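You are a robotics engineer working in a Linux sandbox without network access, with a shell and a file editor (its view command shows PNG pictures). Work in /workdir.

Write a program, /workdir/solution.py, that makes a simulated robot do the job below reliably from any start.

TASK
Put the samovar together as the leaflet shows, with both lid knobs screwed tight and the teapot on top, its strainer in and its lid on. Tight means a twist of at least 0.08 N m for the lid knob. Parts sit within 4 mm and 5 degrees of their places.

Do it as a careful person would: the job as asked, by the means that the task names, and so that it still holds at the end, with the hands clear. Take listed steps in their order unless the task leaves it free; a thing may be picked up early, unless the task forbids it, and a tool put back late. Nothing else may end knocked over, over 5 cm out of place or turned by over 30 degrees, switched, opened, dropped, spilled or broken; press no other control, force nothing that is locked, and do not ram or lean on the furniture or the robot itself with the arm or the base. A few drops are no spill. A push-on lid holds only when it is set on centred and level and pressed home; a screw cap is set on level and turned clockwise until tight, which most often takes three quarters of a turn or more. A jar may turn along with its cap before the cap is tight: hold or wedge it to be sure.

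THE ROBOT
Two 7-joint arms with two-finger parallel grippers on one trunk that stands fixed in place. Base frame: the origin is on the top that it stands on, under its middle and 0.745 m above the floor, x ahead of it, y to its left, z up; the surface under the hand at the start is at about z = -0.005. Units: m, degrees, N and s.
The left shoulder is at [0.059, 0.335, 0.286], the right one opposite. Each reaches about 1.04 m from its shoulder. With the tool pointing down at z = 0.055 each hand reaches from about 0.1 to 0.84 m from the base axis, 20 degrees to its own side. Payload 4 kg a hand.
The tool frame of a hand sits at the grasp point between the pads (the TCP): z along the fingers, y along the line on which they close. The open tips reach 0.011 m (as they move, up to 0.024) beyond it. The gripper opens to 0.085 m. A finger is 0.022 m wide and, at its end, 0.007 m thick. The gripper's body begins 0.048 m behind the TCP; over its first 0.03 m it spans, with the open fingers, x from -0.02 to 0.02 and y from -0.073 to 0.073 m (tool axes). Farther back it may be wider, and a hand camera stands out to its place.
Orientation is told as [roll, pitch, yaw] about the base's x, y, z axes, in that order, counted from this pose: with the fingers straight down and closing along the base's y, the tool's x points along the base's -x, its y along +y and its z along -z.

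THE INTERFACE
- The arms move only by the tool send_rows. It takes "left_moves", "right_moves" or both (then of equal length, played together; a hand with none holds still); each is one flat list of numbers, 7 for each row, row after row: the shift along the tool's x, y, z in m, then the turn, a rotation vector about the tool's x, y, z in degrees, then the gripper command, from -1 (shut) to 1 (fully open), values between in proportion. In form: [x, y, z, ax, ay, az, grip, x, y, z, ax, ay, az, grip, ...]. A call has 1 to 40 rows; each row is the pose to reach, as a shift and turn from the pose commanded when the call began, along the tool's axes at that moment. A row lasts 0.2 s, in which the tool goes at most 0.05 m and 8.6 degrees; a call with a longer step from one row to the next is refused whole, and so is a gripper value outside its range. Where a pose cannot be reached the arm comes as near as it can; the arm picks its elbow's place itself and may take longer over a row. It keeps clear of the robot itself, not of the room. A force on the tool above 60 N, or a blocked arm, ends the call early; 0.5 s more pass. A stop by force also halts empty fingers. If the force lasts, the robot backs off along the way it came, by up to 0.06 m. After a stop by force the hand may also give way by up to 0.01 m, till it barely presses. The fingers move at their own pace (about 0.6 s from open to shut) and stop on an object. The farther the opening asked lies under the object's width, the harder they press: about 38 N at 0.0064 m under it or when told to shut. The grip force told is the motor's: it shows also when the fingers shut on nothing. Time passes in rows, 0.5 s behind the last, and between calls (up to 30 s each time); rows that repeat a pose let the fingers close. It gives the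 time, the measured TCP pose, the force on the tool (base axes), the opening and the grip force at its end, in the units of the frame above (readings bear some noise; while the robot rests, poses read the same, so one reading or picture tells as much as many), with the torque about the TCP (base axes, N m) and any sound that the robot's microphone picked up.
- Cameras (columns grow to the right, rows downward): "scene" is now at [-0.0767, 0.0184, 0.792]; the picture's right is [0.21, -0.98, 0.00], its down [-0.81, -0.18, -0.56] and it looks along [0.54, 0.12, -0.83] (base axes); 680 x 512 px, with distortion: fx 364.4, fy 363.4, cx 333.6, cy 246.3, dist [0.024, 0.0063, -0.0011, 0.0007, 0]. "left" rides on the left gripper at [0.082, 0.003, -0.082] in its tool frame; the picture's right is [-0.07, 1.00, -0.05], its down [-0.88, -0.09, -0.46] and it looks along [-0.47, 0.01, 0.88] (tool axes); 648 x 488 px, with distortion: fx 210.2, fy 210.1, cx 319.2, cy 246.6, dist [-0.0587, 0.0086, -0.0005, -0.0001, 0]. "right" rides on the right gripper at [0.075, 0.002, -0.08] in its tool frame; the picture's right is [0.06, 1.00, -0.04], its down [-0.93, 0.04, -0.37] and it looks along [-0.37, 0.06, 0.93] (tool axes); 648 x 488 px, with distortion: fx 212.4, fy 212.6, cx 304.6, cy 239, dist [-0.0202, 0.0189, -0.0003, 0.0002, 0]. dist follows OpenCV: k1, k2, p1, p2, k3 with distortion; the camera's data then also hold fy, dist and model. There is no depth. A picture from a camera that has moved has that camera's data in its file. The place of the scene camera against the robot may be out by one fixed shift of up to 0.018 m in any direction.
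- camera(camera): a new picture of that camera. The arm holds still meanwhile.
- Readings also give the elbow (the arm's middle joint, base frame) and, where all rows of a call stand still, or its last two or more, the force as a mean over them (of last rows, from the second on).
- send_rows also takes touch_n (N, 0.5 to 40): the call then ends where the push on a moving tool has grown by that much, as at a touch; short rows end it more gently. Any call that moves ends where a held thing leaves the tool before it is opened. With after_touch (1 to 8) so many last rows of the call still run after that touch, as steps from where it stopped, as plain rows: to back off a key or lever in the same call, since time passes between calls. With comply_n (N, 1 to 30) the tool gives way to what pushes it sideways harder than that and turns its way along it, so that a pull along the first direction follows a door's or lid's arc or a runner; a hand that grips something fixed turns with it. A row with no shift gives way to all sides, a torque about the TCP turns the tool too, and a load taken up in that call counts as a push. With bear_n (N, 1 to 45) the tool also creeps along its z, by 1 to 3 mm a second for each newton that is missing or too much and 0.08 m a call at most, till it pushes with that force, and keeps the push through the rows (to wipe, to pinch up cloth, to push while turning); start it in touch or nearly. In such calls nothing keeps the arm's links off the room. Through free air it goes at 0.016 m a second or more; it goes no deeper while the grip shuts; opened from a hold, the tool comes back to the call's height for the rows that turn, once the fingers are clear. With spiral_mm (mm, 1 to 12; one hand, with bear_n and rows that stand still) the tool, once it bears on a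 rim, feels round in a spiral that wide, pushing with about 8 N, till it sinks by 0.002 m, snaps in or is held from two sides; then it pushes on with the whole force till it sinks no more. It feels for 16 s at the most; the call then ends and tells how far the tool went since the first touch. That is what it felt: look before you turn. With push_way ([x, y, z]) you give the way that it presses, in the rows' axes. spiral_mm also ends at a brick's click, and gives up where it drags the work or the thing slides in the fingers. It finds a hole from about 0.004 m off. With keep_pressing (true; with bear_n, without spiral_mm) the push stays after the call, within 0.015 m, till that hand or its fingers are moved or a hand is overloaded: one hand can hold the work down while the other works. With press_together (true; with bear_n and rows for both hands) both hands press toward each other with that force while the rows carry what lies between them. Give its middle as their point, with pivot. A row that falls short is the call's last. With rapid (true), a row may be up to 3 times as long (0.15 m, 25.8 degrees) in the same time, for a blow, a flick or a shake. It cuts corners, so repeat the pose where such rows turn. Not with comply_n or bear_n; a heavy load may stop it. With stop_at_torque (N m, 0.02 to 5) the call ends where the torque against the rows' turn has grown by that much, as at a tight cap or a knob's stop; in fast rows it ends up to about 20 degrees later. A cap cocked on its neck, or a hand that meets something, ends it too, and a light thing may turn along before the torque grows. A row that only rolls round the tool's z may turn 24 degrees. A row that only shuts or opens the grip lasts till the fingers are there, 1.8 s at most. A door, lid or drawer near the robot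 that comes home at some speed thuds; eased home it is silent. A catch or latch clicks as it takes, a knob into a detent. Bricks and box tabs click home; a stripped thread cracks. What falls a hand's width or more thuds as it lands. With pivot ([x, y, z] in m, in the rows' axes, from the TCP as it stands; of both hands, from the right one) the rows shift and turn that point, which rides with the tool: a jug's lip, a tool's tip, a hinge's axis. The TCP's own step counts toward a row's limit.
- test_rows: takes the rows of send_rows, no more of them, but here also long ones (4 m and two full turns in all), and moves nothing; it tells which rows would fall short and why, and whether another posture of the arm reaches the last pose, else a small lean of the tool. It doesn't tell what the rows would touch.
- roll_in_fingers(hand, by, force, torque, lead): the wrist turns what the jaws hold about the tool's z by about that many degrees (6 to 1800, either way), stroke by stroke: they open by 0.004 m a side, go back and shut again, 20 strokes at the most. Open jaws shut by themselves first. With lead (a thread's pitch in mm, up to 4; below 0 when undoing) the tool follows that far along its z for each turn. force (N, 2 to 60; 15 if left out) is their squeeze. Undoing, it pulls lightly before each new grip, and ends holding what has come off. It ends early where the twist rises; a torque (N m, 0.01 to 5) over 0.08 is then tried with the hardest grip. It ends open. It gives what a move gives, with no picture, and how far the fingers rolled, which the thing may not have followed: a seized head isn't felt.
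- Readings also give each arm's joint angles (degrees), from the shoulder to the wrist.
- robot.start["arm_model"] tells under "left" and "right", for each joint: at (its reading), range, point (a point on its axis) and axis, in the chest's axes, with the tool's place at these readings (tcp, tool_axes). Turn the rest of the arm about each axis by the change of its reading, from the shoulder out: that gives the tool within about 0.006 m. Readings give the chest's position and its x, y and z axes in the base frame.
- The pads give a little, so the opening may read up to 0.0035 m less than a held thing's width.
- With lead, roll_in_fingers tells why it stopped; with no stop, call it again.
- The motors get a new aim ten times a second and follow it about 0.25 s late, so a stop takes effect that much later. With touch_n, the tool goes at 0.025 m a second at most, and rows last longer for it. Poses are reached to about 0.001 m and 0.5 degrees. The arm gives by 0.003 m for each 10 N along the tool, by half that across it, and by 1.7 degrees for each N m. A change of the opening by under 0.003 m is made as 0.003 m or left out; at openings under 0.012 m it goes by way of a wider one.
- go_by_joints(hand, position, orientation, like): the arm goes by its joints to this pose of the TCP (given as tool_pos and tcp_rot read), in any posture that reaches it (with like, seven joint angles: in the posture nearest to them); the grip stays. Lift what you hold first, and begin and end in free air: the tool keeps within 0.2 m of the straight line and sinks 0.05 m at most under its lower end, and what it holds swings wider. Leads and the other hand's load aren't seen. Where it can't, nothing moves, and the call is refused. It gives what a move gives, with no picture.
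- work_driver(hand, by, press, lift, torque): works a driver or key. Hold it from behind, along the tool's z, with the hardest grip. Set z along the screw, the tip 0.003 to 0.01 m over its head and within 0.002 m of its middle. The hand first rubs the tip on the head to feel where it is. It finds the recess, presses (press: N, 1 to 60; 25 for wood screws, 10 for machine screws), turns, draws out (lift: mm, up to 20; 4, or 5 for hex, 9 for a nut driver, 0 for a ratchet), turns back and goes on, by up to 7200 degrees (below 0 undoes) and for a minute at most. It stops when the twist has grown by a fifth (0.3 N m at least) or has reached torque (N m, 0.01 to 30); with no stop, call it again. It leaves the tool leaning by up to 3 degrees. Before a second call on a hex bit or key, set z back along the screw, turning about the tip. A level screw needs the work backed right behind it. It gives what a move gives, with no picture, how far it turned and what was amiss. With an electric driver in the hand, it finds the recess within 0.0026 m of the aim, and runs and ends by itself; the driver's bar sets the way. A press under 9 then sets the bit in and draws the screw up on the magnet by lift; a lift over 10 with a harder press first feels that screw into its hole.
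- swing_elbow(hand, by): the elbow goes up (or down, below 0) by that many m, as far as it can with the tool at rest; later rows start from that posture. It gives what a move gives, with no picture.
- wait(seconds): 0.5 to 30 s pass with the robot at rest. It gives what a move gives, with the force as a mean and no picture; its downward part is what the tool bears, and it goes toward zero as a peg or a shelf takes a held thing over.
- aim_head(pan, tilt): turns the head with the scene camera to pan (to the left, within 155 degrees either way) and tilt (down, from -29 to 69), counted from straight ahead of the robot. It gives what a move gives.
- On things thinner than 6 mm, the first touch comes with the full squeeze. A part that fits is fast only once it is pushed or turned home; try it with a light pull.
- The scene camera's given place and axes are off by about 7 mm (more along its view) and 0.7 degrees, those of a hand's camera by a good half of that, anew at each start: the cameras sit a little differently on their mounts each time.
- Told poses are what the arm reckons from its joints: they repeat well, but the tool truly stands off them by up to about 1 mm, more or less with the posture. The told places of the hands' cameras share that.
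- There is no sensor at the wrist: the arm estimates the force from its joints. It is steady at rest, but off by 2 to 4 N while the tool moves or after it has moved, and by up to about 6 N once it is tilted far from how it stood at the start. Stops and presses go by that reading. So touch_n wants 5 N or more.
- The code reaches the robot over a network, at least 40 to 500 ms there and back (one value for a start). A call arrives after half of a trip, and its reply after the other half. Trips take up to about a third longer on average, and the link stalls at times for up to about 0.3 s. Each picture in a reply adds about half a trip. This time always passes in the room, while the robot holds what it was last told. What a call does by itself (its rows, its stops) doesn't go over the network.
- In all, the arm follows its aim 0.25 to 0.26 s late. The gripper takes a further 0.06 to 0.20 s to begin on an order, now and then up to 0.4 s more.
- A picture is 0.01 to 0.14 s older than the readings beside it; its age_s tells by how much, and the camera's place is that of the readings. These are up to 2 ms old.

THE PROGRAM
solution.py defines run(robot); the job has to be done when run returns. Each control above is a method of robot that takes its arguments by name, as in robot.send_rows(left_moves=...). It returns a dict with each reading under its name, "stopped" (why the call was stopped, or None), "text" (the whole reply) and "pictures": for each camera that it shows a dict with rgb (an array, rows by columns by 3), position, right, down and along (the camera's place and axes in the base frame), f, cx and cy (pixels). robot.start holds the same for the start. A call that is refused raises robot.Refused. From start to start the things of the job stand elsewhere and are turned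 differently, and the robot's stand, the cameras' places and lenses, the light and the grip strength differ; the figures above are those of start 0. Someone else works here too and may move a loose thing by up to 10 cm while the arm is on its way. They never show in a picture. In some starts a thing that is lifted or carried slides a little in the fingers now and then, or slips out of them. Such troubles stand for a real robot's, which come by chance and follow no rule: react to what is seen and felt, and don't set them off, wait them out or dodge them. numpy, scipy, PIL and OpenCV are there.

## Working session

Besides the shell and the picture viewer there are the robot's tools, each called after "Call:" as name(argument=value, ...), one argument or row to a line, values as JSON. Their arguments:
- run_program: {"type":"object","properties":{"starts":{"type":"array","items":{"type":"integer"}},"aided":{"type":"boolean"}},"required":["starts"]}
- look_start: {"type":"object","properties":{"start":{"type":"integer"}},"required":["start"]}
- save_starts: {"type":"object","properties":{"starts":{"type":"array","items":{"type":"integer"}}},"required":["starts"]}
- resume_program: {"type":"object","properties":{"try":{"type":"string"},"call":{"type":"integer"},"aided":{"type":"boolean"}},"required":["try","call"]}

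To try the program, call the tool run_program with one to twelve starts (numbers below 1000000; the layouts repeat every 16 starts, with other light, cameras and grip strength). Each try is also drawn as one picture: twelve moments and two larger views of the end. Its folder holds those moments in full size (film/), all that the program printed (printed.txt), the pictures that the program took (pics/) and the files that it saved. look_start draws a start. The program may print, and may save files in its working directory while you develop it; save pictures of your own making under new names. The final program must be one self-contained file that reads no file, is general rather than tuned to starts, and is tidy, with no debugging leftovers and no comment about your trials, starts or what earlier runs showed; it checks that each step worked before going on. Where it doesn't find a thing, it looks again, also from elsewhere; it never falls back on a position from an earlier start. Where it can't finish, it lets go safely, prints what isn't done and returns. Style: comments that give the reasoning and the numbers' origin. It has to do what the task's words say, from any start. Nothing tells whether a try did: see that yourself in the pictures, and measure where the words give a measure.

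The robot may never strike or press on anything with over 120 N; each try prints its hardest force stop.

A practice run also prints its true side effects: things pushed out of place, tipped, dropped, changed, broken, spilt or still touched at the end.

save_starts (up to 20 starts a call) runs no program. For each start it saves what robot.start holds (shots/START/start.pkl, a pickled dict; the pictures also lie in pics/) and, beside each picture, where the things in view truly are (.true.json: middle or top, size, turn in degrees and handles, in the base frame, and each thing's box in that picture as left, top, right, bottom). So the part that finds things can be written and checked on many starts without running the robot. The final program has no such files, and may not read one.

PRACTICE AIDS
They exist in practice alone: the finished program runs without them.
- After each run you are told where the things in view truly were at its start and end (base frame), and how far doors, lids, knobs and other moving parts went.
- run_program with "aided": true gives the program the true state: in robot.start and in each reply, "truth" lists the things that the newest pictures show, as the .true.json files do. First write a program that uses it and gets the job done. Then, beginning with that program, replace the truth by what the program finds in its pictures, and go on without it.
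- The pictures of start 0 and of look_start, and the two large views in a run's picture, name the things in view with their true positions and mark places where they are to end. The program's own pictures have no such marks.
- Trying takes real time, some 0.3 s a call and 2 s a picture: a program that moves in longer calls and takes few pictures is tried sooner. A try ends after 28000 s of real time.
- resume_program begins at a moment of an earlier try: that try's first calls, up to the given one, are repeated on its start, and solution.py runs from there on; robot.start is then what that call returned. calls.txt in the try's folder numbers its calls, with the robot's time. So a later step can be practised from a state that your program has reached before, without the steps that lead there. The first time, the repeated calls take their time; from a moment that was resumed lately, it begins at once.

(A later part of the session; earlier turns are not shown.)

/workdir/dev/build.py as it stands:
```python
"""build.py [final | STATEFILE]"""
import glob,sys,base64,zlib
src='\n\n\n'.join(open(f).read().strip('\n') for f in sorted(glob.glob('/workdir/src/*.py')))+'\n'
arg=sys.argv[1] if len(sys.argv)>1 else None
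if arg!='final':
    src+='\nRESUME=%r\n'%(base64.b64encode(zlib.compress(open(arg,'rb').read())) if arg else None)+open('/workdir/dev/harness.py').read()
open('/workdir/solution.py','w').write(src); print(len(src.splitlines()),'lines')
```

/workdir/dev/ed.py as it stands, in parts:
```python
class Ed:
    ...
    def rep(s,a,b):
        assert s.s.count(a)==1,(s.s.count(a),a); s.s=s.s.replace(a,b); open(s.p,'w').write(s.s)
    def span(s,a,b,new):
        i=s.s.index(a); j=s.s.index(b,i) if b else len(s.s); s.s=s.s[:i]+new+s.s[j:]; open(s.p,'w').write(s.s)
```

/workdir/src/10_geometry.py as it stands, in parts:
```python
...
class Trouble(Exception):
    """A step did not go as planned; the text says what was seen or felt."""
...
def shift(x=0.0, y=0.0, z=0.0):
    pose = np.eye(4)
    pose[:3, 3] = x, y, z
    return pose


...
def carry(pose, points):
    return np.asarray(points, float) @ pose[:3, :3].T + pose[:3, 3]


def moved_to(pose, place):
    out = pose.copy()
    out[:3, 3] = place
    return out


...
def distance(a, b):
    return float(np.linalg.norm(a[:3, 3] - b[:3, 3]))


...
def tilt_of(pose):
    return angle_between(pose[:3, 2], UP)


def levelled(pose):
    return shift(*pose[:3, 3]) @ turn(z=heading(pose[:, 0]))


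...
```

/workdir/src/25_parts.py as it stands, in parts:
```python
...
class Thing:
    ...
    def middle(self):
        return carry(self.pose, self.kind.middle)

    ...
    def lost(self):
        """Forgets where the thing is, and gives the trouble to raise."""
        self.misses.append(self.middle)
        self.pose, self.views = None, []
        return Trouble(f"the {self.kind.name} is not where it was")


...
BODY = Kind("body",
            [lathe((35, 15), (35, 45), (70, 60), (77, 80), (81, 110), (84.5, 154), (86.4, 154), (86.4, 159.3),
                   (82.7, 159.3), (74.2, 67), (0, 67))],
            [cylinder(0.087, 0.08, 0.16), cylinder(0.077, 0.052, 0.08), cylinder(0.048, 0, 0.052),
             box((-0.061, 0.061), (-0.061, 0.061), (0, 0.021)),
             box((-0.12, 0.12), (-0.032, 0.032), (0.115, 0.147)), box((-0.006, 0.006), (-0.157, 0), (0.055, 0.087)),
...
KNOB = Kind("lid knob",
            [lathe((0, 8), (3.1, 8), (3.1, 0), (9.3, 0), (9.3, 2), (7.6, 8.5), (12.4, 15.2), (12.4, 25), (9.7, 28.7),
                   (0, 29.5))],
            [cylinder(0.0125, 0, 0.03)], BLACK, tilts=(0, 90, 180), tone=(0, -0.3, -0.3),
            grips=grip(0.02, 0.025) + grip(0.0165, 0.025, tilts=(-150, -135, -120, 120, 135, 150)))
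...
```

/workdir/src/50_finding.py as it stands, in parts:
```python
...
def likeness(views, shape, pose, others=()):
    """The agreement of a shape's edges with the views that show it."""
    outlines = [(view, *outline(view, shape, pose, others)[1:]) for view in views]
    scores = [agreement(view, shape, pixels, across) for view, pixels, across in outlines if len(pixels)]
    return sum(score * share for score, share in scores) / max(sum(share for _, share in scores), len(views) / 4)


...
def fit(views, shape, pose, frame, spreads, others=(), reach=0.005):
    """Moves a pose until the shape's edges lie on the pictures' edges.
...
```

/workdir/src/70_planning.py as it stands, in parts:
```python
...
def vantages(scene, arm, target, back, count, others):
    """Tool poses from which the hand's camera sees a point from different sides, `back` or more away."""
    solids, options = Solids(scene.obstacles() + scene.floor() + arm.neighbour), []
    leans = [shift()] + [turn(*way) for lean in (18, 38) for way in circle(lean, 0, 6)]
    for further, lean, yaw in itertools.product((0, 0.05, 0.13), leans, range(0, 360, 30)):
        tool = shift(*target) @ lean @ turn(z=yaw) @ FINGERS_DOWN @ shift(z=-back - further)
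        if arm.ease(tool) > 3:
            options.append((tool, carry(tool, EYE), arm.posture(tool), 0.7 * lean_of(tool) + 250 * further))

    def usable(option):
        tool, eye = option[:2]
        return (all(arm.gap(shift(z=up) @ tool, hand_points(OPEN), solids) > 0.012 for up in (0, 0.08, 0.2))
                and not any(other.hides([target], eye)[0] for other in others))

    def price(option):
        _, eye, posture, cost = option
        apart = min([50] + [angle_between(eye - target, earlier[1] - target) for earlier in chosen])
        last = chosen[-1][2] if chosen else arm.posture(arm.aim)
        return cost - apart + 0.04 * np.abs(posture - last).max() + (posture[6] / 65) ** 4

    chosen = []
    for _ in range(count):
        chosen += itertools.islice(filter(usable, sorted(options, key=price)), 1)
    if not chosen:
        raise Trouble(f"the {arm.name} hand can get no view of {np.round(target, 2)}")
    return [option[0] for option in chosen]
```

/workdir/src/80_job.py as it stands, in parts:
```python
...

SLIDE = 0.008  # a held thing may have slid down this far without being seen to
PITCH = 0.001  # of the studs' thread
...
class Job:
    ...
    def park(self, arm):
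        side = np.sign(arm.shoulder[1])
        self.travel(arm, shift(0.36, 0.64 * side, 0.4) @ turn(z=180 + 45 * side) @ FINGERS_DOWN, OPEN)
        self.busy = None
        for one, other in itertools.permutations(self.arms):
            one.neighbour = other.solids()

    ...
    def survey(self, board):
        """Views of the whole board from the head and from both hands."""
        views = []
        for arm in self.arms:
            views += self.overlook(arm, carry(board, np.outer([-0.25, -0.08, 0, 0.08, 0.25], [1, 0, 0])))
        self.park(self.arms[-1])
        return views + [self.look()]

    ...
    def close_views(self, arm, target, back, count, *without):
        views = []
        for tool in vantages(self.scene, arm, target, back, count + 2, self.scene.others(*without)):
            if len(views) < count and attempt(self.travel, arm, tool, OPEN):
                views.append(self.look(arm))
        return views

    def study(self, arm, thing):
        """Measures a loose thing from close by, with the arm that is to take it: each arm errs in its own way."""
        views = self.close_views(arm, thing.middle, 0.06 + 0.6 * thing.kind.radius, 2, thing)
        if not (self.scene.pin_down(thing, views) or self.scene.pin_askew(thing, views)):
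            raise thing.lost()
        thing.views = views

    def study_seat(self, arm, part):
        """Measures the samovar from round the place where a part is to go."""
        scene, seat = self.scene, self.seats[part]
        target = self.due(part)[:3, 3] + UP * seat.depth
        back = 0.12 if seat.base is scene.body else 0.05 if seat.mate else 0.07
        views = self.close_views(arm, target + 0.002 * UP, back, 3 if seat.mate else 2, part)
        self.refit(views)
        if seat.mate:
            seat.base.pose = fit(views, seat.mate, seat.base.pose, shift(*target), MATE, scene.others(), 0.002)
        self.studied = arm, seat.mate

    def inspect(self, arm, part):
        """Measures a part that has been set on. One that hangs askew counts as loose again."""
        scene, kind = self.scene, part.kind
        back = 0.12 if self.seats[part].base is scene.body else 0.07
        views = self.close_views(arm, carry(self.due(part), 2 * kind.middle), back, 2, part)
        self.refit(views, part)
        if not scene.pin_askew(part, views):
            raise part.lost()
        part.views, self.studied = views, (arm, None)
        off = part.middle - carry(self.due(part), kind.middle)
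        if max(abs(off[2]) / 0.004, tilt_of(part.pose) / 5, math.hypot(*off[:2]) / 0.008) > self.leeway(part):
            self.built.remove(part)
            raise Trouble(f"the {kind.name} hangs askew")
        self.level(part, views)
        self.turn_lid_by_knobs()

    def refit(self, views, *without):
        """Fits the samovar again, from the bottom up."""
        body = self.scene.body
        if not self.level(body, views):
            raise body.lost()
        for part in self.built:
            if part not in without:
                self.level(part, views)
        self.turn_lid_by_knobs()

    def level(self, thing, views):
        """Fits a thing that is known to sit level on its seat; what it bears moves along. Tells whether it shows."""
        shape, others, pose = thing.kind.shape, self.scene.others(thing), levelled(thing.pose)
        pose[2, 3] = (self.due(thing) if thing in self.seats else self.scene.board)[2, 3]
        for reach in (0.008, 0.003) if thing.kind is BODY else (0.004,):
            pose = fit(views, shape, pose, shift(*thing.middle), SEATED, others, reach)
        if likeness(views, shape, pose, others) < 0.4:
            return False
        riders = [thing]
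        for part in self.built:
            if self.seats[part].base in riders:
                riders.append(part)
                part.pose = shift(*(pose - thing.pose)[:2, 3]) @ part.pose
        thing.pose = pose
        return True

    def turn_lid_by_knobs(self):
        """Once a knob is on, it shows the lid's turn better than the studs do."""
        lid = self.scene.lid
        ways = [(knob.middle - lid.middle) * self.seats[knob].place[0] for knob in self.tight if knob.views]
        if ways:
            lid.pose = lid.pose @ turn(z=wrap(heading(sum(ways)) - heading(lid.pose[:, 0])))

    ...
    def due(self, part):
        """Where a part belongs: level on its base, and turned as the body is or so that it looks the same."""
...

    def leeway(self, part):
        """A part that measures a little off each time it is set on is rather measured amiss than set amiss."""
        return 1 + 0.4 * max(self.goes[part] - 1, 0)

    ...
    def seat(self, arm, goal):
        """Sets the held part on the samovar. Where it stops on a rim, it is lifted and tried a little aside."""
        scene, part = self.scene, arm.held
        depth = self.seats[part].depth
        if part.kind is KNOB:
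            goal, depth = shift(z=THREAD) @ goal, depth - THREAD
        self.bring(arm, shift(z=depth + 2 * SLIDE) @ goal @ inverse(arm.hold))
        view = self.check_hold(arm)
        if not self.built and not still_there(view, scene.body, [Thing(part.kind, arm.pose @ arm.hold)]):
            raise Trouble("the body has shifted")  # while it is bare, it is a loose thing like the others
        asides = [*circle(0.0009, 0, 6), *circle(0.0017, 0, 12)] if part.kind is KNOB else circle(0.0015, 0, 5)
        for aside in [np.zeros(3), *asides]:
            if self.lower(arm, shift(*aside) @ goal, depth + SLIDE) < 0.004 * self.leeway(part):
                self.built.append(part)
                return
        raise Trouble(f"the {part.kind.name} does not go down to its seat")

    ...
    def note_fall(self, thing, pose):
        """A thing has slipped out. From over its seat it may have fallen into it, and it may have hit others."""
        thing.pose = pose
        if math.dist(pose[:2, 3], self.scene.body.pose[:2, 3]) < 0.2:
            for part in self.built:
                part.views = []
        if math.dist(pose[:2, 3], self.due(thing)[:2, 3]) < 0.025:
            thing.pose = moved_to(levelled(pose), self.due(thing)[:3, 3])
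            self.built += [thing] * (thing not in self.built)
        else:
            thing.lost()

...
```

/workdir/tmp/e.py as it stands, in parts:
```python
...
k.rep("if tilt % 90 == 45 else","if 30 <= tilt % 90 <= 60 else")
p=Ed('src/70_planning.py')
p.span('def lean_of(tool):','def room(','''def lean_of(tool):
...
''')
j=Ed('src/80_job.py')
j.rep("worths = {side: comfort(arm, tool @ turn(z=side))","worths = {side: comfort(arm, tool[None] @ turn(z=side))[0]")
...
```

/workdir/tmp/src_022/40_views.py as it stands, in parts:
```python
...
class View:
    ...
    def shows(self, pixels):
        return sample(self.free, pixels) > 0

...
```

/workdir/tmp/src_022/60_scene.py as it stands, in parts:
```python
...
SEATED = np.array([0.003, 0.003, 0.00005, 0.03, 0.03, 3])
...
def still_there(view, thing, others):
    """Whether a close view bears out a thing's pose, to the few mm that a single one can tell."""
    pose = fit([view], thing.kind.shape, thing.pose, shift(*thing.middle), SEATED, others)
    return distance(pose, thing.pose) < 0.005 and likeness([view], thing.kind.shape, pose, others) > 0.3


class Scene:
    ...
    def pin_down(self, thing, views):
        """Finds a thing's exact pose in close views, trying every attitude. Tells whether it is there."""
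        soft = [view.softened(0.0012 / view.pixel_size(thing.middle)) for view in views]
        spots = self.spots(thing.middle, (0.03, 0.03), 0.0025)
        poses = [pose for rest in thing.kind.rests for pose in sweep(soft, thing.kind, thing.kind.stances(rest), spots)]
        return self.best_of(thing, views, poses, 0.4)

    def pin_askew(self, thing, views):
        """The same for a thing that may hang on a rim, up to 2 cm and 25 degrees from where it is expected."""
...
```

```bash
cd /workdir && export OMP_NUM_THREADS=1 OPENBLAS_NUM_THREADS=1 && python3 - <<'EOF'
import sys; sys.path.insert(0,'dev')
from ed import Ed
e=Ed('src/60_scene.py')
e.rep('''    return distance(pose, thing.pose) < 0.005 and likeness([view], thing.kind.shape, pose, others) > 0.3''',
'''    return (distance(pose, thing.pose) < 0.005 + 0.04 * thing.kind.radius
            and likeness([view], thing.kind.shape, pose, others) > 0.3)''')
e=Ed('src/70_planning.py')
e.rep('''    if not chosen:
        raise Trouble(f"the {arm.name} hand can get no view of {np.round(target, 2)}")
''','')
e=Ed('src/80_job.py')
e.span('    def study(self, arm, thing):','    def study_seat','''    def study(self, arm, thing):
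        """Measures a loose thing from close by, with the arm that is to take it: each arm errs in its own way."""
        views = self.close_views(arm, thing.middle, 0.06 + 0.6 * thing.kind.radius, 2, thing)
        if not (views and (self.scene.pin_down(thing, views) or self.scene.pin_askew(thing, views))):
            raise thing.lost()
        thing.views = views
        if thing.kind is KNOB and np.linalg.norm(self.offset(thing)) < ON_SEAT:  # lifted, it might take the lid along
            self.count_on(thing)

''')
e.span('    def inspect(self, arm, part):','    def turn_lid_by_knobs','''    def inspect(self, arm, part):
        """Measures a part that has been set on. One that hangs askew or stands beside its seat is loose again.

        A free fit always does a little better than a level one, by up to 0.04; it has to do better than that
        to be believed. A knob is too round to show a tilt at all, and its stud keeps it upright.
        """
        scene, kind = self.scene, part.kind
        back = 0.12 if self.seats[part].base is scene.body else 0.07
        views = self.close_views(arm, carry(self.due(part), 2 * kind.middle), back, 2, part)
        self.refit(views, part)
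        if not (scene.pin_askew(part, views) or part in self.tight):
            raise part.lost()
        part.views, self.studied = views, (arm, None)
        free = part.pose
        raised = kind is not KNOB and max(self.offset(part)[2] / 0.003, tilt_of(free) / 4) > self.leeway(part)
        if raised:
            score = functools.partial(likeness, views, kind.shape, others=scene.others(part))
            raised = not self.level(part, views) or score(free) > score(part.pose) + 0.05
        else:
            self.level(part, views)
        if part not in self.tight and (raised or np.linalg.norm(self.offset(part)) > ON_SEAT):
            part.pose = free
            self.built.remove(part)
            raise Trouble(f"the {kind.name} hangs askew")
        self.turn_lid_by_knobs()

    def refit(self, views, *without):
        """Fits the samovar again, from the bottom up."""
        if not views:
            raise Trouble("the hand gets no view of the samovar")
        body = self.scene.body
        if not self.level(body, views):
            raise body.lost()
        for part in self.built:
            if part not in without:
                self.level(part, views)
        self.turn_lid_by_knobs()

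    def level(self, thing, views):
        """Fits a thing that is known to sit level on its seat; what it bears moves along. Tells whether it shows."""
        shape, others = thing.kind.shape, self.scene.others(thing)
        height = (self.due(thing) if thing in self.seats else self.scene.board)[2, 3]
        pose = moved_to(levelled(thing.pose), (*thing.middle[:2], height))
        for reach in (0.008, 0.003) if thing.kind is BODY else (0.004,):
            pose = fit(views, shape, pose, shift(*thing.middle), SEATED, others, reach)
        if likeness(views, shape, pose, others) < 0.4:
            return False
        riders = [thing]
        for part in self.built:
            if self.seats[part].base in riders:
                riders.append(part)
                part.pose = shift(*(pose[:3, 3] - thing.middle)[:2]) @ part.pose
        thing.pose = pose
        return True

''')
e.rep('''    def leeway(self, part):''','''    def offset(self, part):
        """From where a part's middle belongs to where it is."""
        return part.middle - carry(self.due(part), part.kind.middle)

    def count_on(self, part):
        """Counts a part as being on the samovar."""
        self.built = [other for other in self.seats if other is part or other in self.built]

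    def leeway(self, part):''')
e.rep('''                self.built.append(part)
                return
''','''                return self.count_on(part)
''')
e.rep("            self.built += [thing] * (thing not in self.built)\n","            self.count_on(thing)\n")
e.rep('''SLIDE = 0.008 ''','''ON_SEAT = 0.008  # no part can lie still this near to its place without being on its seat
SLIDE = 0.008 ''')
e.rep('''        for arm in self.arms:
            self.park(arm)
        for pan''','''        for arm in self.arms:
            self.park(arm)
        for pan''')
EOF
(python3 dev/dry.py 0 1 2 3 4 5 6 7 > tmp/dryA.txt 2>&1 &) ; python3 dev/dry.py 8 9 10 11 12 13 14 15 > tmp/dryB.txt 2>&1; sleep 5; cat tmp/dryA.txt tmp/dryB.txt | cut -c1-220
```

```text
0 657s cpu26 11v tape:r1/0w lidd:r0/0 lidb:r0/90 lidb:r45/45 lidb:r0/0 lidb:r15/105 lidb:r30/60 lidb:r0/0 cron:r0/0 teat:r0/0 strr:r15/15 tead:r15/15
1 675s cpu27 11v tape:r1/0w lidd:r0/0 lidb:r0/90 lidb:r45/45 lidb:r0/0 lidb:r0/90 lidb:r45/45 lidb:r0/0 cron:r0/0 teat:r0/0 strr:r15/15 tead:r0/0
2 678s cpu24 11v tape:r0/0w lidd:r1/0 lidb:r0/90 lidb:r45/45 lidb:r0/0 lidb:l21/90 lidb:l45/45 lidb:l0/0 cron:l0/0 teat:r1/0 strr:r1/0 tead:r18/45
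3 666s cpu25 11v tape:r1/0w lidd:r0/0 lidb:r15/90 lidb:r30/60 lidb:r0/0 lidb:r15/105 lidb:r30/60 lidb:r0/0 cron:r0/0 teat:r0/0 strr:r15/15 tead:r30/30
4 631s cpu18 11v tape:r1/0w lidd:r0/0 lidb:r0/90 lidb:r30/60 lidb:r0/0 lidb:l45/45 lidb:l0/0 cron:l0/0 teat:r0/0 strr:r1/0 tead:r0/0
5 634s cpu18 10v tape:l0/0w lidd:r0/0 lidb:l30/60 lidb:l0/0 lidb:l0/90 lidb:l45/45 lidb:l0/0 cron:l0/0 teat:r0/0 strr:r0/0 tead:r15/15
6 632s cpu12 11v tape:r0/0w lidd:r0/0 lidb:l30/60 lidb:l0/0 lidb:l45/45 lidb:l0/0 cron:r0/0 teat:r1/0 strr:r15/15 tead:r0/0
8 677s cpu23 11v tape:l30/30w lidd:l10/10 lidb:l30/60 lidb:l0/0 lidb:l0/90 lidb:l45/45 lidb:l0/0 cron:r0/0 teat:r8/8 strr:l29/30 tead:r15/15
9 601s cpu12 10v tape:r1/0w lidd:r0/0 lidb:r45/45 lidb:r0/0 lidb:r45/45 lidb:r0/0 cron:r0/0 teat:r0/0 strr:r15/15 tead:r0/0
10 611s cpu16 10v tape:r0/0w lidd:r0/0 lidb:r30/60 lidb:r0/0 lidb:r0/90 lidb:r30/60 lidb:r0/0 cron:r0/0 teat:r0/0 strr:r0/0 tead:r0/0
11 623s cpu18 11v tape:r0/0w lidd:r0/0 lidb:r45/135 lidb:r30/60 lidb:r0/0 lidb:r30/60 lidb:r0/0 cron:r1/0 teat:r1/0 strr:r15/15 tead:r0/0
12 657s cpu21 11v tape:l0/0w lidd:r0/0 lidb:l60/30 lidb:l0/0 lidb:l15/75 lidb:l45/45 lidb:l0/0 cron:r0/0 teat:r0/0 strr:r15/15 tead:r15/15
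13 675s cpu25 11v tape:l1/0w lidd:r0/0 lidb:r15/105 lidb:r30/60 lidb:r0/0 lidb:r0/90 lidb:l30/60 lidb:l0/0 cron:r0/0 teat:r0/0 strr:r0/0 tead:r15/15
14 668s cpu19 11v tape:l0/0w lidd:r0/0 lidb:l30/120 lidb:r45/45 lidb:r0/0 lidb:l30/60 lidb:l0/0 cron:r0/0 teat:r0/0 strr:r15/15 tead:r15/15
15 630s cpu17 10v tape:r0/0w lidd:r0/0 lidb:l45/45 lidb:l0/0 lidb:r0/90 lidb:r45/45 lidb:r0/0 cron:r0/0 teat:r7/8 strr:r1/0 tead:r0/0
```

```bash
cd /workdir && tail -1 tmp/dryA.txt | cut -c1-220; python3 dev/build.py && rm -rf tmp/src_023 && cp -r src tmp/src_023
```

```text
6 632s cpu12 11v tape:r0/0w lidd:r0/0 lidb:l30/60 lidb:l0/0 lidb:l45/45 lidb:l0/0 cron:r0/0 teat:r1/0 strr:r15/15 tead:r0/0
1946 lines
```

Call:
run_program(
  starts=[224,225,226,228,229,230,231,232,235,236,238,239],
  aided=true,
)

```text
start 224: the program ran to its end; ended at 790 s after 415 calls; force stops 0; side effects: none; picture: runs/023_start224/film.png
truly, at the start (base frame, m): tap handle middle [0.54, 0.147, 0.036], turned -46.0 degrees; samovar lid middle [0.594, -0.205, 0.022], turned -84.0 degrees; samovar crown middle [0.356, 0.2, 0.029], turned 123.0 degrees; dotted teapot middle [0.191, 0.15, 0.04], turned -58.0 degrees; tea strainer middle [0.752, -0.142, 0.023], turned -84.0 degrees; teapot lid middle [0.172, 0.331, 0.009], turned 66.0 degrees; lid knob middle [0.678, -0.006, 0.016], turned 121.0 degrees; lid knob middle [0.722, -0.064, 0.016], turned -151.0 degrees; samovar body middle [0.432, -0.006, 0.084], turned 138.0 degrees; wooden block middle [0.44, 0.16, 0.014], turned -132.0 degrees; blue board middle [0.448, 0.012, -0.001], turned 138.0 degrees; samovar leaflet middle [0.47, -0.428, 0.128], turned 136.0 degrees
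truly, at the end (base frame, m): tap handle middle [0.49, 0.058, 0.108], turned -42.0 degrees; samovar lid middle [0.408, -0.032, 0.175], turned -44.0 degrees; samovar crown middle [0.409, -0.032, 0.192], turned 95.0 degrees; dotted teapot middle [0.407, -0.031, 0.237], turned 138.0 degrees; tea strainer middle [0.408, -0.031, 0.262], turned -54.0 degrees; teapot lid middle [0.408, -0.031, 0.289], turned 28.0 degrees; lid knob middle [0.453, -0.074, 0.182], turned -142.0 degrees; lid knob middle [0.363, 0.011, 0.182], turned 5.0 degrees; gherkin middle [0.111, -0.59, 0.162], turned -77.0 degrees; open gherkin jar middle [0.09, -0.591, 0.174], turned -117.0 degrees; gherkin middle [0.09, -0.57, 0.164], turned -37.0 degrees; samovar leaflet middle [0.47, -0.428, 0.128], turned 136.0 degrees; gherkin middle [0.033, -0.588, 0.156], turned -132.0 degrees; gherkin middle [0.018, -0.563, 0.16], turned -12.0 degrees
The samovar is put together.

start 225: the program ran to its end; ended at 842 s after 420 calls; force stops 0; side effects: none; picture: runs/023_start225/film.png
truly, at the start (base frame, m): tap handle middle [0.472, 0.164, 0.037], turned 127.0 degrees; samovar lid middle [0.673, -0.271, 0.023], turned 28.0 degrees; samovar crown middle [0.364, 0.186, 0.03], turned 39.0 degrees; dotted teapot middle [0.157, 0.07, 0.041], turned -39.0 degrees; tea strainer middle [0.793, -0.129, 0.024], turned -155.0 degrees; teapot lid middle [0.193, 0.224, 0.019], turned -59.0 degrees; lid knob middle [0.6, 0.012, 0.017], turned 59.0 degrees; lid knob middle [0.519, 0.113, 0.017], turned 87.0 degrees; samovar body middle [0.43, -0.04, 0.085], turned 140.0 degrees; blue board middle [0.445, -0.022, 0.0], turned 140.0 degrees; wooden block middle [0.431, 0.126, 0.015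], turned -130.0 degrees
truly, at the end (base frame, m): tap handle middle [0.485, 0.026, 0.109], turned 140.0 degrees; samovar lid middle [0.408, -0.068, 0.176], turned 139.0 degrees; samovar crown middle [0.409, -0.068, 0.193], turned -39.0 degrees; dotted teapot middle [0.41, -0.067, 0.238], turned 141.0 degrees; tea strainer middle [0.412, -0.067, 0.263], turned -114.0 degrees; teapot lid middle [0.412, -0.067, 0.29], turned 50.0 degrees; lid knob middle [0.455, -0.108, 0.183], turned -146.0 degrees; lid knob middle [0.361, -0.027, 0.183], turned -148.0 degrees; gherkin middle [0.082, -0.623, 0.163], turned -90.0 degrees; samovar leaflet middle [0.41, -0.475, 0.128], turned 147.0 degrees; gherkin middle [0.065, -0.599, 0.165], turned -50.0 degrees; open gherkin jar middle [0.062, -0.619, 0.175], turned -130.0 degrees; gherkin middle [0.058, -0.64, 0.162], turned -130.0 degrees; gherkin middle [0.041, -0.615, 0.166], turned -10.0 degrees
The samovar is put together.

start 226: the program ran to its end; ended at 1026 s after 521 calls; force stops 0; side effects: none; picture: runs/023_start226/film.png
truly, at the start (base frame, m): tap handle middle [0.516, 0.159, 0.032], turned -39.0 degrees; samovar lid middle [0.53, -0.218, 0.018], turned -35.0 degrees; samovar crown middle [0.34, 0.215, 0.025], turned 107.0 degrees; dotted teapot middle [0.175, 0.123, 0.036], turned -60.0 degrees; tea strainer middle [0.719, -0.163, 0.019], turned 169.0 degrees; teapot lid middle [0.299, 0.402, 0.011], turned 174.0 degrees; lid knob middle [0.604, 0.087, 0.006], turned 74.0 degrees; lid knob middle [0.633, 0.027, 0.012], turned 8.0 degrees; samovar body middle [0.407, 0.017, 0.08], turned 129.0 degrees; blue board middle [0.426, 0.032, -0.005], turned 129.0 degrees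; samovar leaflet middle [0.377, -0.399, 0.123], turned 127.0 degrees; wooden block middle [0.442, 0.18, 0.01], turned -141.0 degrees
truly, at the end (base frame, m): tap handle middle [0.474, 0.07, 0.104], turned -51.0 degrees; samovar lid middle [0.38, -0.005, 0.171], turned -52.0 degrees; samovar crown middle [0.38, -0.005, 0.188], turned 26.0 degrees; dotted teapot middle [0.378, -0.004, 0.233], turned 128.0 degrees; tea strainer middle [0.379, -0.005, 0.258], turned -162.0 degrees; teapot lid middle [0.38, -0.005, 0.285], turned 47.0 degrees; lid knob middle [0.342, 0.044, 0.178], turned -79.0 degrees; lid knob middle [0.418, -0.054, 0.178], turned 53.0 degrees; samovar leaflet middle [0.377, -0.399, 0.123], turned 127.0 degrees
Trouble: the left arm stopped: stopped in row 21 (left hand): the held thing left the tool; the commanded pose is now the measured one.
Trouble: the lid knob is not where it was.
Trouble: the teapot lid does not go down to its seat.
The samovar is put together.

start 228: the program ran to its end; ended at 799 s after 394 calls; force stops 0; side effects: none; picture: runs/023_start228/film.png
truly, at the start (base frame, m): tap handle middle [0.575, 0.045, 0.032], turned -48.0 degrees; samovar lid middle [0.567, -0.243, 0.018], turned -20.0 degrees; samovar crown middle [0.388, 0.23, 0.025], turned -110.0 degrees; dotted teapot middle [0.19, 0.118, 0.036], turned -40.0 degrees; tea strainer middle [0.299, 0.31, 0.02], turned -148.0 degrees; teapot lid middle [0.646, -0.064, 0.015], turned 11.0 degrees; lid knob middle [0.55, 0.073, 0.013], turned -120.0 degrees; lid knob middle [0.736, -0.207, 0.013], turned 127.0 degrees; samovar body middle [0.428, -0.025, 0.08], turned 132.0 degrees; wooden block middle [0.455, 0.139, 0.01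], turned -138.0 degrees; blue board middle [0.446, -0.009, -0.004], turned 132.0 degrees
truly, at the end (base frame, m): tap handle middle [0.492, 0.032, 0.104], turned -48.0 degrees; samovar lid middle [0.402, -0.048, 0.171], turned -49.0 degrees; samovar crown middle [0.402, -0.048, 0.188], turned 175.0 degrees; dotted teapot middle [0.404, -0.047, 0.233], turned 132.0 degrees; tea strainer middle [0.405, -0.048, 0.259], turned -172.0 degrees; teapot lid middle [0.405, -0.048, 0.286], turned 28.0 degrees; lid knob middle [0.442, -0.095, 0.179], turned 42.0 degrees; lid knob middle [0.362, 0.0, 0.179], turned -20.0 degrees; samovar leaflet middle [0.391, -0.42, 0.124], turned 127.0 degrees; gherkin middle [-0.005, -0.548, 0.159], turned -98.0 degrees
The samovar is put together.

start 229: the program ran to its end; ended at 854 s after 386 calls; force stops 0; side effects: none; picture: runs/023_start229/film.png
truly, at the start (base frame, m): tap handle middle [0.462, 0.138, 0.036], turned -128.0 degrees; samovar lid middle [0.585, -0.199, 0.022], turned -98.0 degrees; samovar crown middle [0.335, 0.208, 0.029], turned -56.0 degrees; dotted teapot middle [0.197, 0.084, 0.04], turned -172.0 degrees; tea strainer middle [0.141, 0.149, 0.023], turned -112.0 degrees; teapot lid middle [0.757, -0.122, 0.018], turned -110.0 degrees; lid knob middle [0.56, 0.055, 0.016], turned 35.0 degrees; lid knob middle [0.544, 0.152, 0.007], turned 68.0 degrees; samovar body middle [0.415, -0.034, 0.084], turned 137.0 degrees; wooden block middle [0.426, 0.132, 0.014], turned -133.0 degrees; blue board middle [0.432, -0.017, -0.001], turned 137.0 degrees
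truly, at the end (base frame, m): tap handle middle [0.474, 0.029, 0.108], turned -43.0 degrees; samovar lid middle [0.391, -0.06, 0.175], turned -45.0 degrees; samovar crown middle [0.391, -0.06, 0.192], turned -127.0 degrees; dotted teapot middle [0.39, -0.059, 0.237], turned 137.0 degrees; tea strainer middle [0.391, -0.058, 0.262], turned -132.0 degrees; teapot lid middle [0.391, -0.058, 0.289], turned -90.0 degrees; lid knob middle [0.347, -0.016, 0.182], turned -149.0 degrees; lid knob middle [0.436, -0.104, 0.182], turned -76.0 degrees; samovar leaflet middle [0.396, -0.471, 0.127], turned 120.0 degrees; gherkin middle [0.036, -0.597, 0.162], turned -93.0 degrees; gherkin middle [0.021, -0.572, 0.164], turned -53.0 degrees; open gherkin jar middle [0.016, -0.592, 0.174], turned -133.0 degrees; gherkin middle [0.011, -0.612, 0.161], turned -133.0 degrees; gherkin middle [-0.004, -0.587, 0.165], turned -13.0 degrees
The samovar is put together.

start 230: the program ran to its end; ended at 922 s after 418 calls; force stops 0; side effects: none; picture: runs/023_start230/film.png
truly, at the start (base frame, m): tap handle middle [0.61, 0.012, 0.033], turned 154.0 degrees; samovar lid middle [0.654, -0.284, 0.019], turned 50.0 degrees; samovar crown middle [0.342, 0.234, 0.026], turned -176.0 degrees; dotted teapot middle [0.228, 0.092, 0.037], turned -34.0 degrees; tea strainer middle [0.77, -0.106, 0.02], turned 22.0 degrees; teapot lid middle [0.152, 0.208, 0.015], turned 9.0 degrees; lid knob middle [0.605, -0.063, 0.013], turned -127.0 degrees; lid knob middle [0.559, -0.156, 0.013], turned -122.0 degrees; wooden block middle [0.434, 0.14, 0.011], turned -133.0 degrees; samovar body middle [0.424, -0.026, 0.081], turned 137.0 degrees; blue board middle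 [0.44, -0.008, -0.004], turned 137.0 degrees; samovar leaflet middle [0.428, -0.45, 0.124], turned 148.0 degrees
truly, at the end (base frame, m): tap handle middle [0.482, 0.037, 0.105], turned 138.0 degrees; samovar lid middle [0.4, -0.052, 0.172], turned 135.0 degrees; samovar crown middle [0.4, -0.052, 0.189], turned 126.0 degrees; dotted teapot middle [0.4, -0.053, 0.234], turned 137.0 degrees; tea strainer middle [0.401, -0.053, 0.259], turned 48.0 degrees; teapot lid middle [0.4, -0.053, 0.286], turned 61.0 degrees; lid knob middle [0.356, -0.008, 0.179], turned 62.0 degrees; lid knob middle [0.444, -0.095, 0.179], turned 92.0 degrees; samovar leaflet middle [0.428, -0.45, 0.124], turned 148.0 degrees; gherkin middle [0.026, -0.587, 0.161], turned -101.0 degrees; gherkin middle [0.017, -0.615, 0.159], turned -141.0 degrees; open gherkin jar middle [0.007, -0.597, 0.171], turned 179.0 degrees; gherkin middle [-0.002, -0.578, 0.162], turned -61.0 degrees; gherkin middle [-0.011, -0.606, 0.158], turned 179.0 degrees
Trouble: the right arm stopped: stopped in row 4 (right hand): the held thing left the tool; the commanded pose is now the measured one.
The samovar is put together.

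start 231: the program ran to its end; ended at 872 s after 420 calls; force stops 0; side effects: none; picture: runs/023_start231/film.png
truly, at the start (base frame, m): tap handle middle [0.45, 0.318, 0.038], turned -154.0 degrees; samovar lid middle [0.764, 0.062, 0.024], turned 70.0 degrees; samovar crown middle [0.325, 0.238, 0.031], turned -115.0 degrees; dotted teapot middle [0.247, 0.113, 0.042], turned -178.0 degrees; tea strainer middle [0.196, 0.308, 0.025], turned 76.0 degrees; teapot lid middle [0.856, 0.256, 0.02], turned 41.0 degrees; lid knob middle [0.643, 0.259, 0.018], turned -152.0 degrees; lid knob middle [0.787, 0.28, 0.018], turned -129.0 degrees; samovar body middle [0.51, 0.133, 0.086], turned 175.0 degrees; wooden block middle [0.417, 0.271, 0.016], turned -95.0 degrees; blue board middle [0.512, 0.157, 0.001], turned 175.0 degrees
truly, at the end (base frame, m): tap handle middle [0.518, 0.219, 0.11], turned 175.0 degrees; samovar lid middle [0.508, 0.097, 0.177], turned -6.0 degrees; samovar crown middle [0.508, 0.096, 0.194], turned -159.0 degrees; dotted teapot middle [0.508, 0.096, 0.239], turned 175.0 degrees; tea strainer middle [0.508, 0.097, 0.264], turned -128.0 degrees; teapot lid middle [0.508, 0.096, 0.291], turned 8.0 degrees; lid knob middle [0.569, 0.09, 0.184], turned 83.0 degrees; lid knob middle [0.446, 0.103, 0.184], turned 88.0 degrees; gherkin middle [0.518, -0.561, 0.167], turned 25.0 degrees; tin lid middle [0.467, -0.667, 0.121], turned -95.0 degrees; gherkin middle [0.529, -0.533, 0.166], turned -15.0 degrees; open gherkin jar middle [0.537, -0.552, 0.176], turned -95.0 degrees; gherkin middle [0.545, -0.571, 0.163], turned -95.0 degrees; gherkin middle [0.556, -0.544, 0.164], turned -55.0 degrees
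The samovar is put together.

start 232: the program ran to its end; ended at 1618 s after 810 calls; force stops 0; side effects: none; picture: runs/023_start232/film.png
truly, at the start (base frame, m): tap handle middle [0.249, 0.358, 0.023], turned 147.0 degrees; samovar lid middle [0.754, 0.089, 0.018], turned -35.0 degrees; samovar crown middle [0.28, 0.244, 0.025], turned 151.0 degrees; dotted teapot middle [0.276, 0.077, 0.036], turned -114.0 degrees; tea strainer middle [0.855, 0.303, 0.019], turned -130.0 degrees; teapot lid middle [0.122, 0.2, 0.005], turned -116.0 degrees; lid knob middle [0.478, 0.298, 0.012], turned 144.0 degrees; lid knob middle [0.536, 0.315, 0.012], turned -150.0 degrees; samovar body middle [0.519, 0.145, 0.08], turned 177.0 degrees; wooden block middle [0.421, 0.28, 0.01], turned -93.0 degrees; blue board middle [0.52, 0.169, -0.005], turned 177.0 degrees
truly, at the end (base frame, m): tap handle middle [0.524, 0.231, 0.104], turned 178.0 degrees; samovar lid middle [0.516, 0.11, 0.171], turned -4.0 degrees; samovar crown middle [0.517, 0.11, 0.188], turned 113.0 degrees; dotted teapot middle [0.517, 0.11, 0.233], turned 176.0 degrees; tea strainer middle [0.713, 0.269, 0.019], turned 84.0 degrees; teapot lid middle [0.122, 0.2, 0.005], turned -116.0 degrees; lid knob middle [0.578, 0.105, 0.178], turned 76.0 degrees; lid knob middle [0.454, 0.114, 0.178], turned 74.0 degrees; gherkin middle [0.546, -0.548, 0.161], turned 27.0 degrees; tin lid middle [0.498, -0.656, 0.115], turned -93.0 degrees; gherkin middle [0.556, -0.521, 0.16], turned -13.0 degrees; open gherkin jar middle [0.564, -0.539, 0.17], turned -93.0 degrees; gherkin middle [0.573, -0.558, 0.157], turned -93.0 degrees; gherkin middle [0.583, -0.531, 0.158], turned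 -53.0 degrees
Trouble: the lid knob is not where it was.
Trouble: the left arm stopped: stopped in row 9 (left hand): the held thing left the tool; the commanded pose is now the measured one.
Trouble: the left arm stopped: stopped in row 6 (left hand): the held thing left the tool; the commanded pose is now the measured one.
Trouble: the left arm stopped: stopped in row 18 (left hand): the held thing left the tool; the commanded pose is now the measured one.
Trouble: the left arm stopped: stopped in row 4 (left hand): the held thing left the tool; the commanded pose is now the measured one.
Trouble: the left arm stopped: stopped in row 4 (left hand): the held thing left the tool; the commanded pose is now the measured one.
Trouble: the strainer could not be put in its place.
Not done: strainer, teapot lid.

start 235: the program ran to its end; ended at 846 s after 404 calls; force stops 0; side effects: none; picture: runs/023_start235/film.png
truly, at the start (base frame, m): tap handle middle [0.525, 0.119, 0.038], turned -172.0 degrees; samovar lid middle [0.6, -0.2, 0.024], turned 57.0 degrees; samovar crown middle [0.382, 0.269, 0.031], turned 8.0 degrees; dotted teapot middle [0.223, 0.119, 0.042], turned 124.0 degrees; tea strainer middle [0.755, -0.141, 0.026], turned -130.0 degrees; teapot lid middle [0.279, 0.331, 0.021], turned 46.0 degrees; lid knob middle [0.664, 0.053, 0.012], turned 16.0 degrees; lid knob middle [0.704, -0.077, 0.019], turned 103.0 degrees; samovar leaflet middle [0.463, -0.447, 0.13], turned 143.0 degrees; wooden block middle [0.434, 0.152, 0.016], turned -132.0 degrees; samovar body middle [0.425, -0.014, 0.086], turned 138.0 degrees; blue board middle [0.441, 0.003, 0.002], turned 138.0 degrees; open gherkin jar middle [0.031, -0.576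, 0.176], turned -132.0 degrees
truly, at the end (base frame, m): tap handle middle [0.482, 0.049, 0.11], turned 140.0 degrees; samovar lid middle [0.402, -0.04, 0.177], turned 137.0 degrees; samovar crown middle [0.402, -0.04, 0.194], turned -43.0 degrees; dotted teapot middle [0.401, -0.039, 0.239], turned 138.0 degrees; tea strainer middle [0.402, -0.039, 0.265], turned -101.0 degrees; teapot lid middle [0.402, -0.039, 0.292], turned 14.0 degrees; lid knob middle [0.356, 0.002, 0.184], turned 72.0 degrees; lid knob middle [0.447, -0.083, 0.184], turned -128.0 degrees; samovar leaflet middle [0.463, -0.447, 0.13], turned 143.0 degrees; gherkin middle [0.035, -0.556, 0.166], turned -52.0 degrees; open gherkin jar middle [0.031, -0.576, 0.176], turned -132.0 degrees
The samovar is put together.

start 236: the program ran to its end; ended at 990 s after 467 calls; force stops 0; side effects: none; picture: runs/023_start236/film.png
truly, at the start (base frame, m): tap handle middle [0.411, 0.274, 0.041], turned -112.0 degrees; samovar lid middle [0.572, -0.154, 0.027], turned 114.0 degrees; samovar crown middle [0.319, 0.223, 0.034], turned -81.0 degrees; dotted teapot middle [0.193, 0.08, 0.045], turned 155.0 degrees; tea strainer middle [0.307, 0.351, 0.028], turned -7.0 degrees; teapot lid middle [0.728, -0.057, 0.023], turned 72.0 degrees; lid knob middle [0.54, 0.105, 0.021], turned 149.0 degrees; lid knob middle [0.744, -0.262, 0.012], turned -2.0 degrees; samovar body middle [0.42, 0.008, 0.089], turned 137.0 degrees; blue board middle [0.436, 0.026, 0.004], turned 137.0 degrees; wooden block middle [0.432, 0.174, 0.019], turned -133.0 degrees
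truly, at the end (base frame, m): tap handle middle [0.479, 0.07, 0.113], turned -43.0 degrees; samovar lid middle [0.396, -0.017, 0.18], turned 137.0 degrees; samovar crown middle [0.396, -0.016, 0.197], turned -140.0 degrees; dotted teapot middle [0.396, -0.015, 0.242], turned 137.0 degrees; tea strainer middle [0.396, -0.015, 0.267], turned -36.0 degrees; teapot lid middle [0.396, -0.015, 0.294], turned 94.0 degrees; lid knob middle [0.441, -0.06, 0.187], turned -119.0 degrees; lid knob middle [0.351, 0.026, 0.187], turned 77.0 degrees; gherkin middle [0.034, -0.55, 0.167], turned -93.0 degrees; samovar leaflet middle [0.399, -0.378, 0.132], turned 126.0 degrees; gherkin middle [0.019, -0.525, 0.169], turned -53.0 degrees; open gherkin jar middle [0.013, -0.545, 0.179], turned -133.0 degrees; gherkin middle [0.008, -0.565, 0.166], turned -133.0 degrees; gherkin middle [-0.007, -0.539, 0.17], turned -13.0 degrees
The samovar is put together.

start 238: the program ran to its end; ended at 997 s after 431 calls; force stops 0; side effects: none; picture: runs/023_start238/film.png
truly, at the start (base frame, m): tap handle middle [0.588, 0.079, 0.035], turned -134.0 degrees; samovar lid middle [0.547, -0.178, 0.021], turned 95.0 degrees; samovar crown middle [0.252, 0.196, 0.028], turned 56.0 degrees; dotted teapot middle [0.161, 0.109, 0.039], turned -47.0 degrees; tea strainer middle [0.738, -0.11, 0.022], turned -179.0 degrees; teapot lid middle [0.19, 0.314, 0.017], turned -145.0 degrees; lid knob middle [0.472, 0.167, 0.015], turned 4.0 degrees; lid knob middle [0.555, 0.103, 0.015], turned -164.0 degrees; samovar body middle [0.399, 0.019, 0.083], turned 139.0 degrees; samovar leaflet middle [0.461, -0.414, 0.127], turned 147.0 degrees; wooden block middle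 [0.405, 0.185, 0.013], turned -131.0 degrees; blue board middle [0.415, 0.037, -0.002], turned 139.0 degrees
truly, at the end (base frame, m): tap handle middle [0.456, 0.083, 0.107], turned -41.0 degrees; samovar lid middle [0.377, -0.009, 0.174], turned 139.0 degrees; samovar crown middle [0.378, -0.009, 0.191], turned -10.0 degrees; dotted teapot middle [0.377, -0.009, 0.236], turned 139.0 degrees; tea strainer middle [0.377, -0.009, 0.261], turned -145.0 degrees; teapot lid middle [0.376, -0.009, 0.288], turned 176.0 degrees; lid knob middle [0.33, 0.032, 0.181], turned -22.0 degrees; lid knob middle [0.423, -0.05, 0.181], turned 62.0 degrees; gherkin middle [0.037, -0.556, 0.161], turned -91.0 degrees; samovar leaflet middle [0.461, -0.414, 0.127], turned 147.0 degrees; open gherkin jar middle [0.017, -0.551, 0.173], turned -131.0 degrees; gherkin middle [0.021, -0.531, 0.163], turned -51.0 degrees; gherkin middle [0.013, -0.572, 0.16], turned -131.0 degrees; gherkin middle [-0.003, -0.547, 0.164], turned -11.0 degrees
Trouble: the lid knob is not where it was.
The samovar is put together.

start 239: the program ran to its end; ended at 933 s after 491 calls; force stops 0; side effects: none; picture: runs/023_start239/film.png
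truly, at the start (base frame, m): tap handle middle [0.528, 0.117, 0.03], turned -104.0 degrees; samovar lid middle [0.56, -0.231, 0.025], turned 162.0 degrees; samovar crown middle [0.357, 0.192, 0.032], turned -108.0 degrees; dotted teapot middle [0.147, 0.063, 0.043], turned 113.0 degrees; tea strainer middle [0.722, -0.101, 0.026], turned -73.0 degrees; teapot lid middle [0.242, 0.277, 0.021], turned -30.0 degrees; lid knob middle [0.63, -0.069, 0.019], turned -136.0 degrees; lid knob middle [0.575, 0.049, 0.019], turned -127.0 degrees; samovar body middle [0.414, -0.052, 0.087], turned 140.0 degrees; wooden block middle [0.417, 0.115, 0.017], turned -130.0 degrees; blue board middle [0.429, -0.033, 0.002], turned 140.0 degrees; samovar leaflet middle [0.455, -0.44, 0.13], turned 137.0 degrees
truly, at the end (base frame, m): tap handle middle [0.47, 0.014, 0.111], turned 139.0 degrees; samovar lid middle [0.391, -0.08, 0.178], turned 138.0 degrees; samovar crown middle [0.391, -0.08, 0.195], turned -174.0 degrees; dotted teapot middle [0.39, -0.081, 0.24], turned 139.0 degrees; tea strainer middle [0.391, -0.081, 0.265], turned -57.0 degrees; teapot lid middle [0.393, -0.082, 0.292], turned -69.0 degrees; lid knob middle [0.345, -0.038, 0.185], turned -102.0 degrees; lid knob middle [0.436, -0.122, 0.185], turned 154.0 degrees; samovar leaflet middle [0.455, -0.44, 0.13], turned 137.0 degrees; open gherkin jar middle [0.036, -0.625, 0.177], turned -130.0 degrees; gherkin middle [0.032, -0.645, 0.164], turned -130.0 degrees
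Trouble: the left arm stopped: stopped in row 13 (left hand): the held thing left the tool; the commanded pose is now the measured one.
Trouble: the right arm stopped: stopped in row 4 (right hand): the held thing left the tool; the commanded pose is now the measured one.
The samovar is put together.
```

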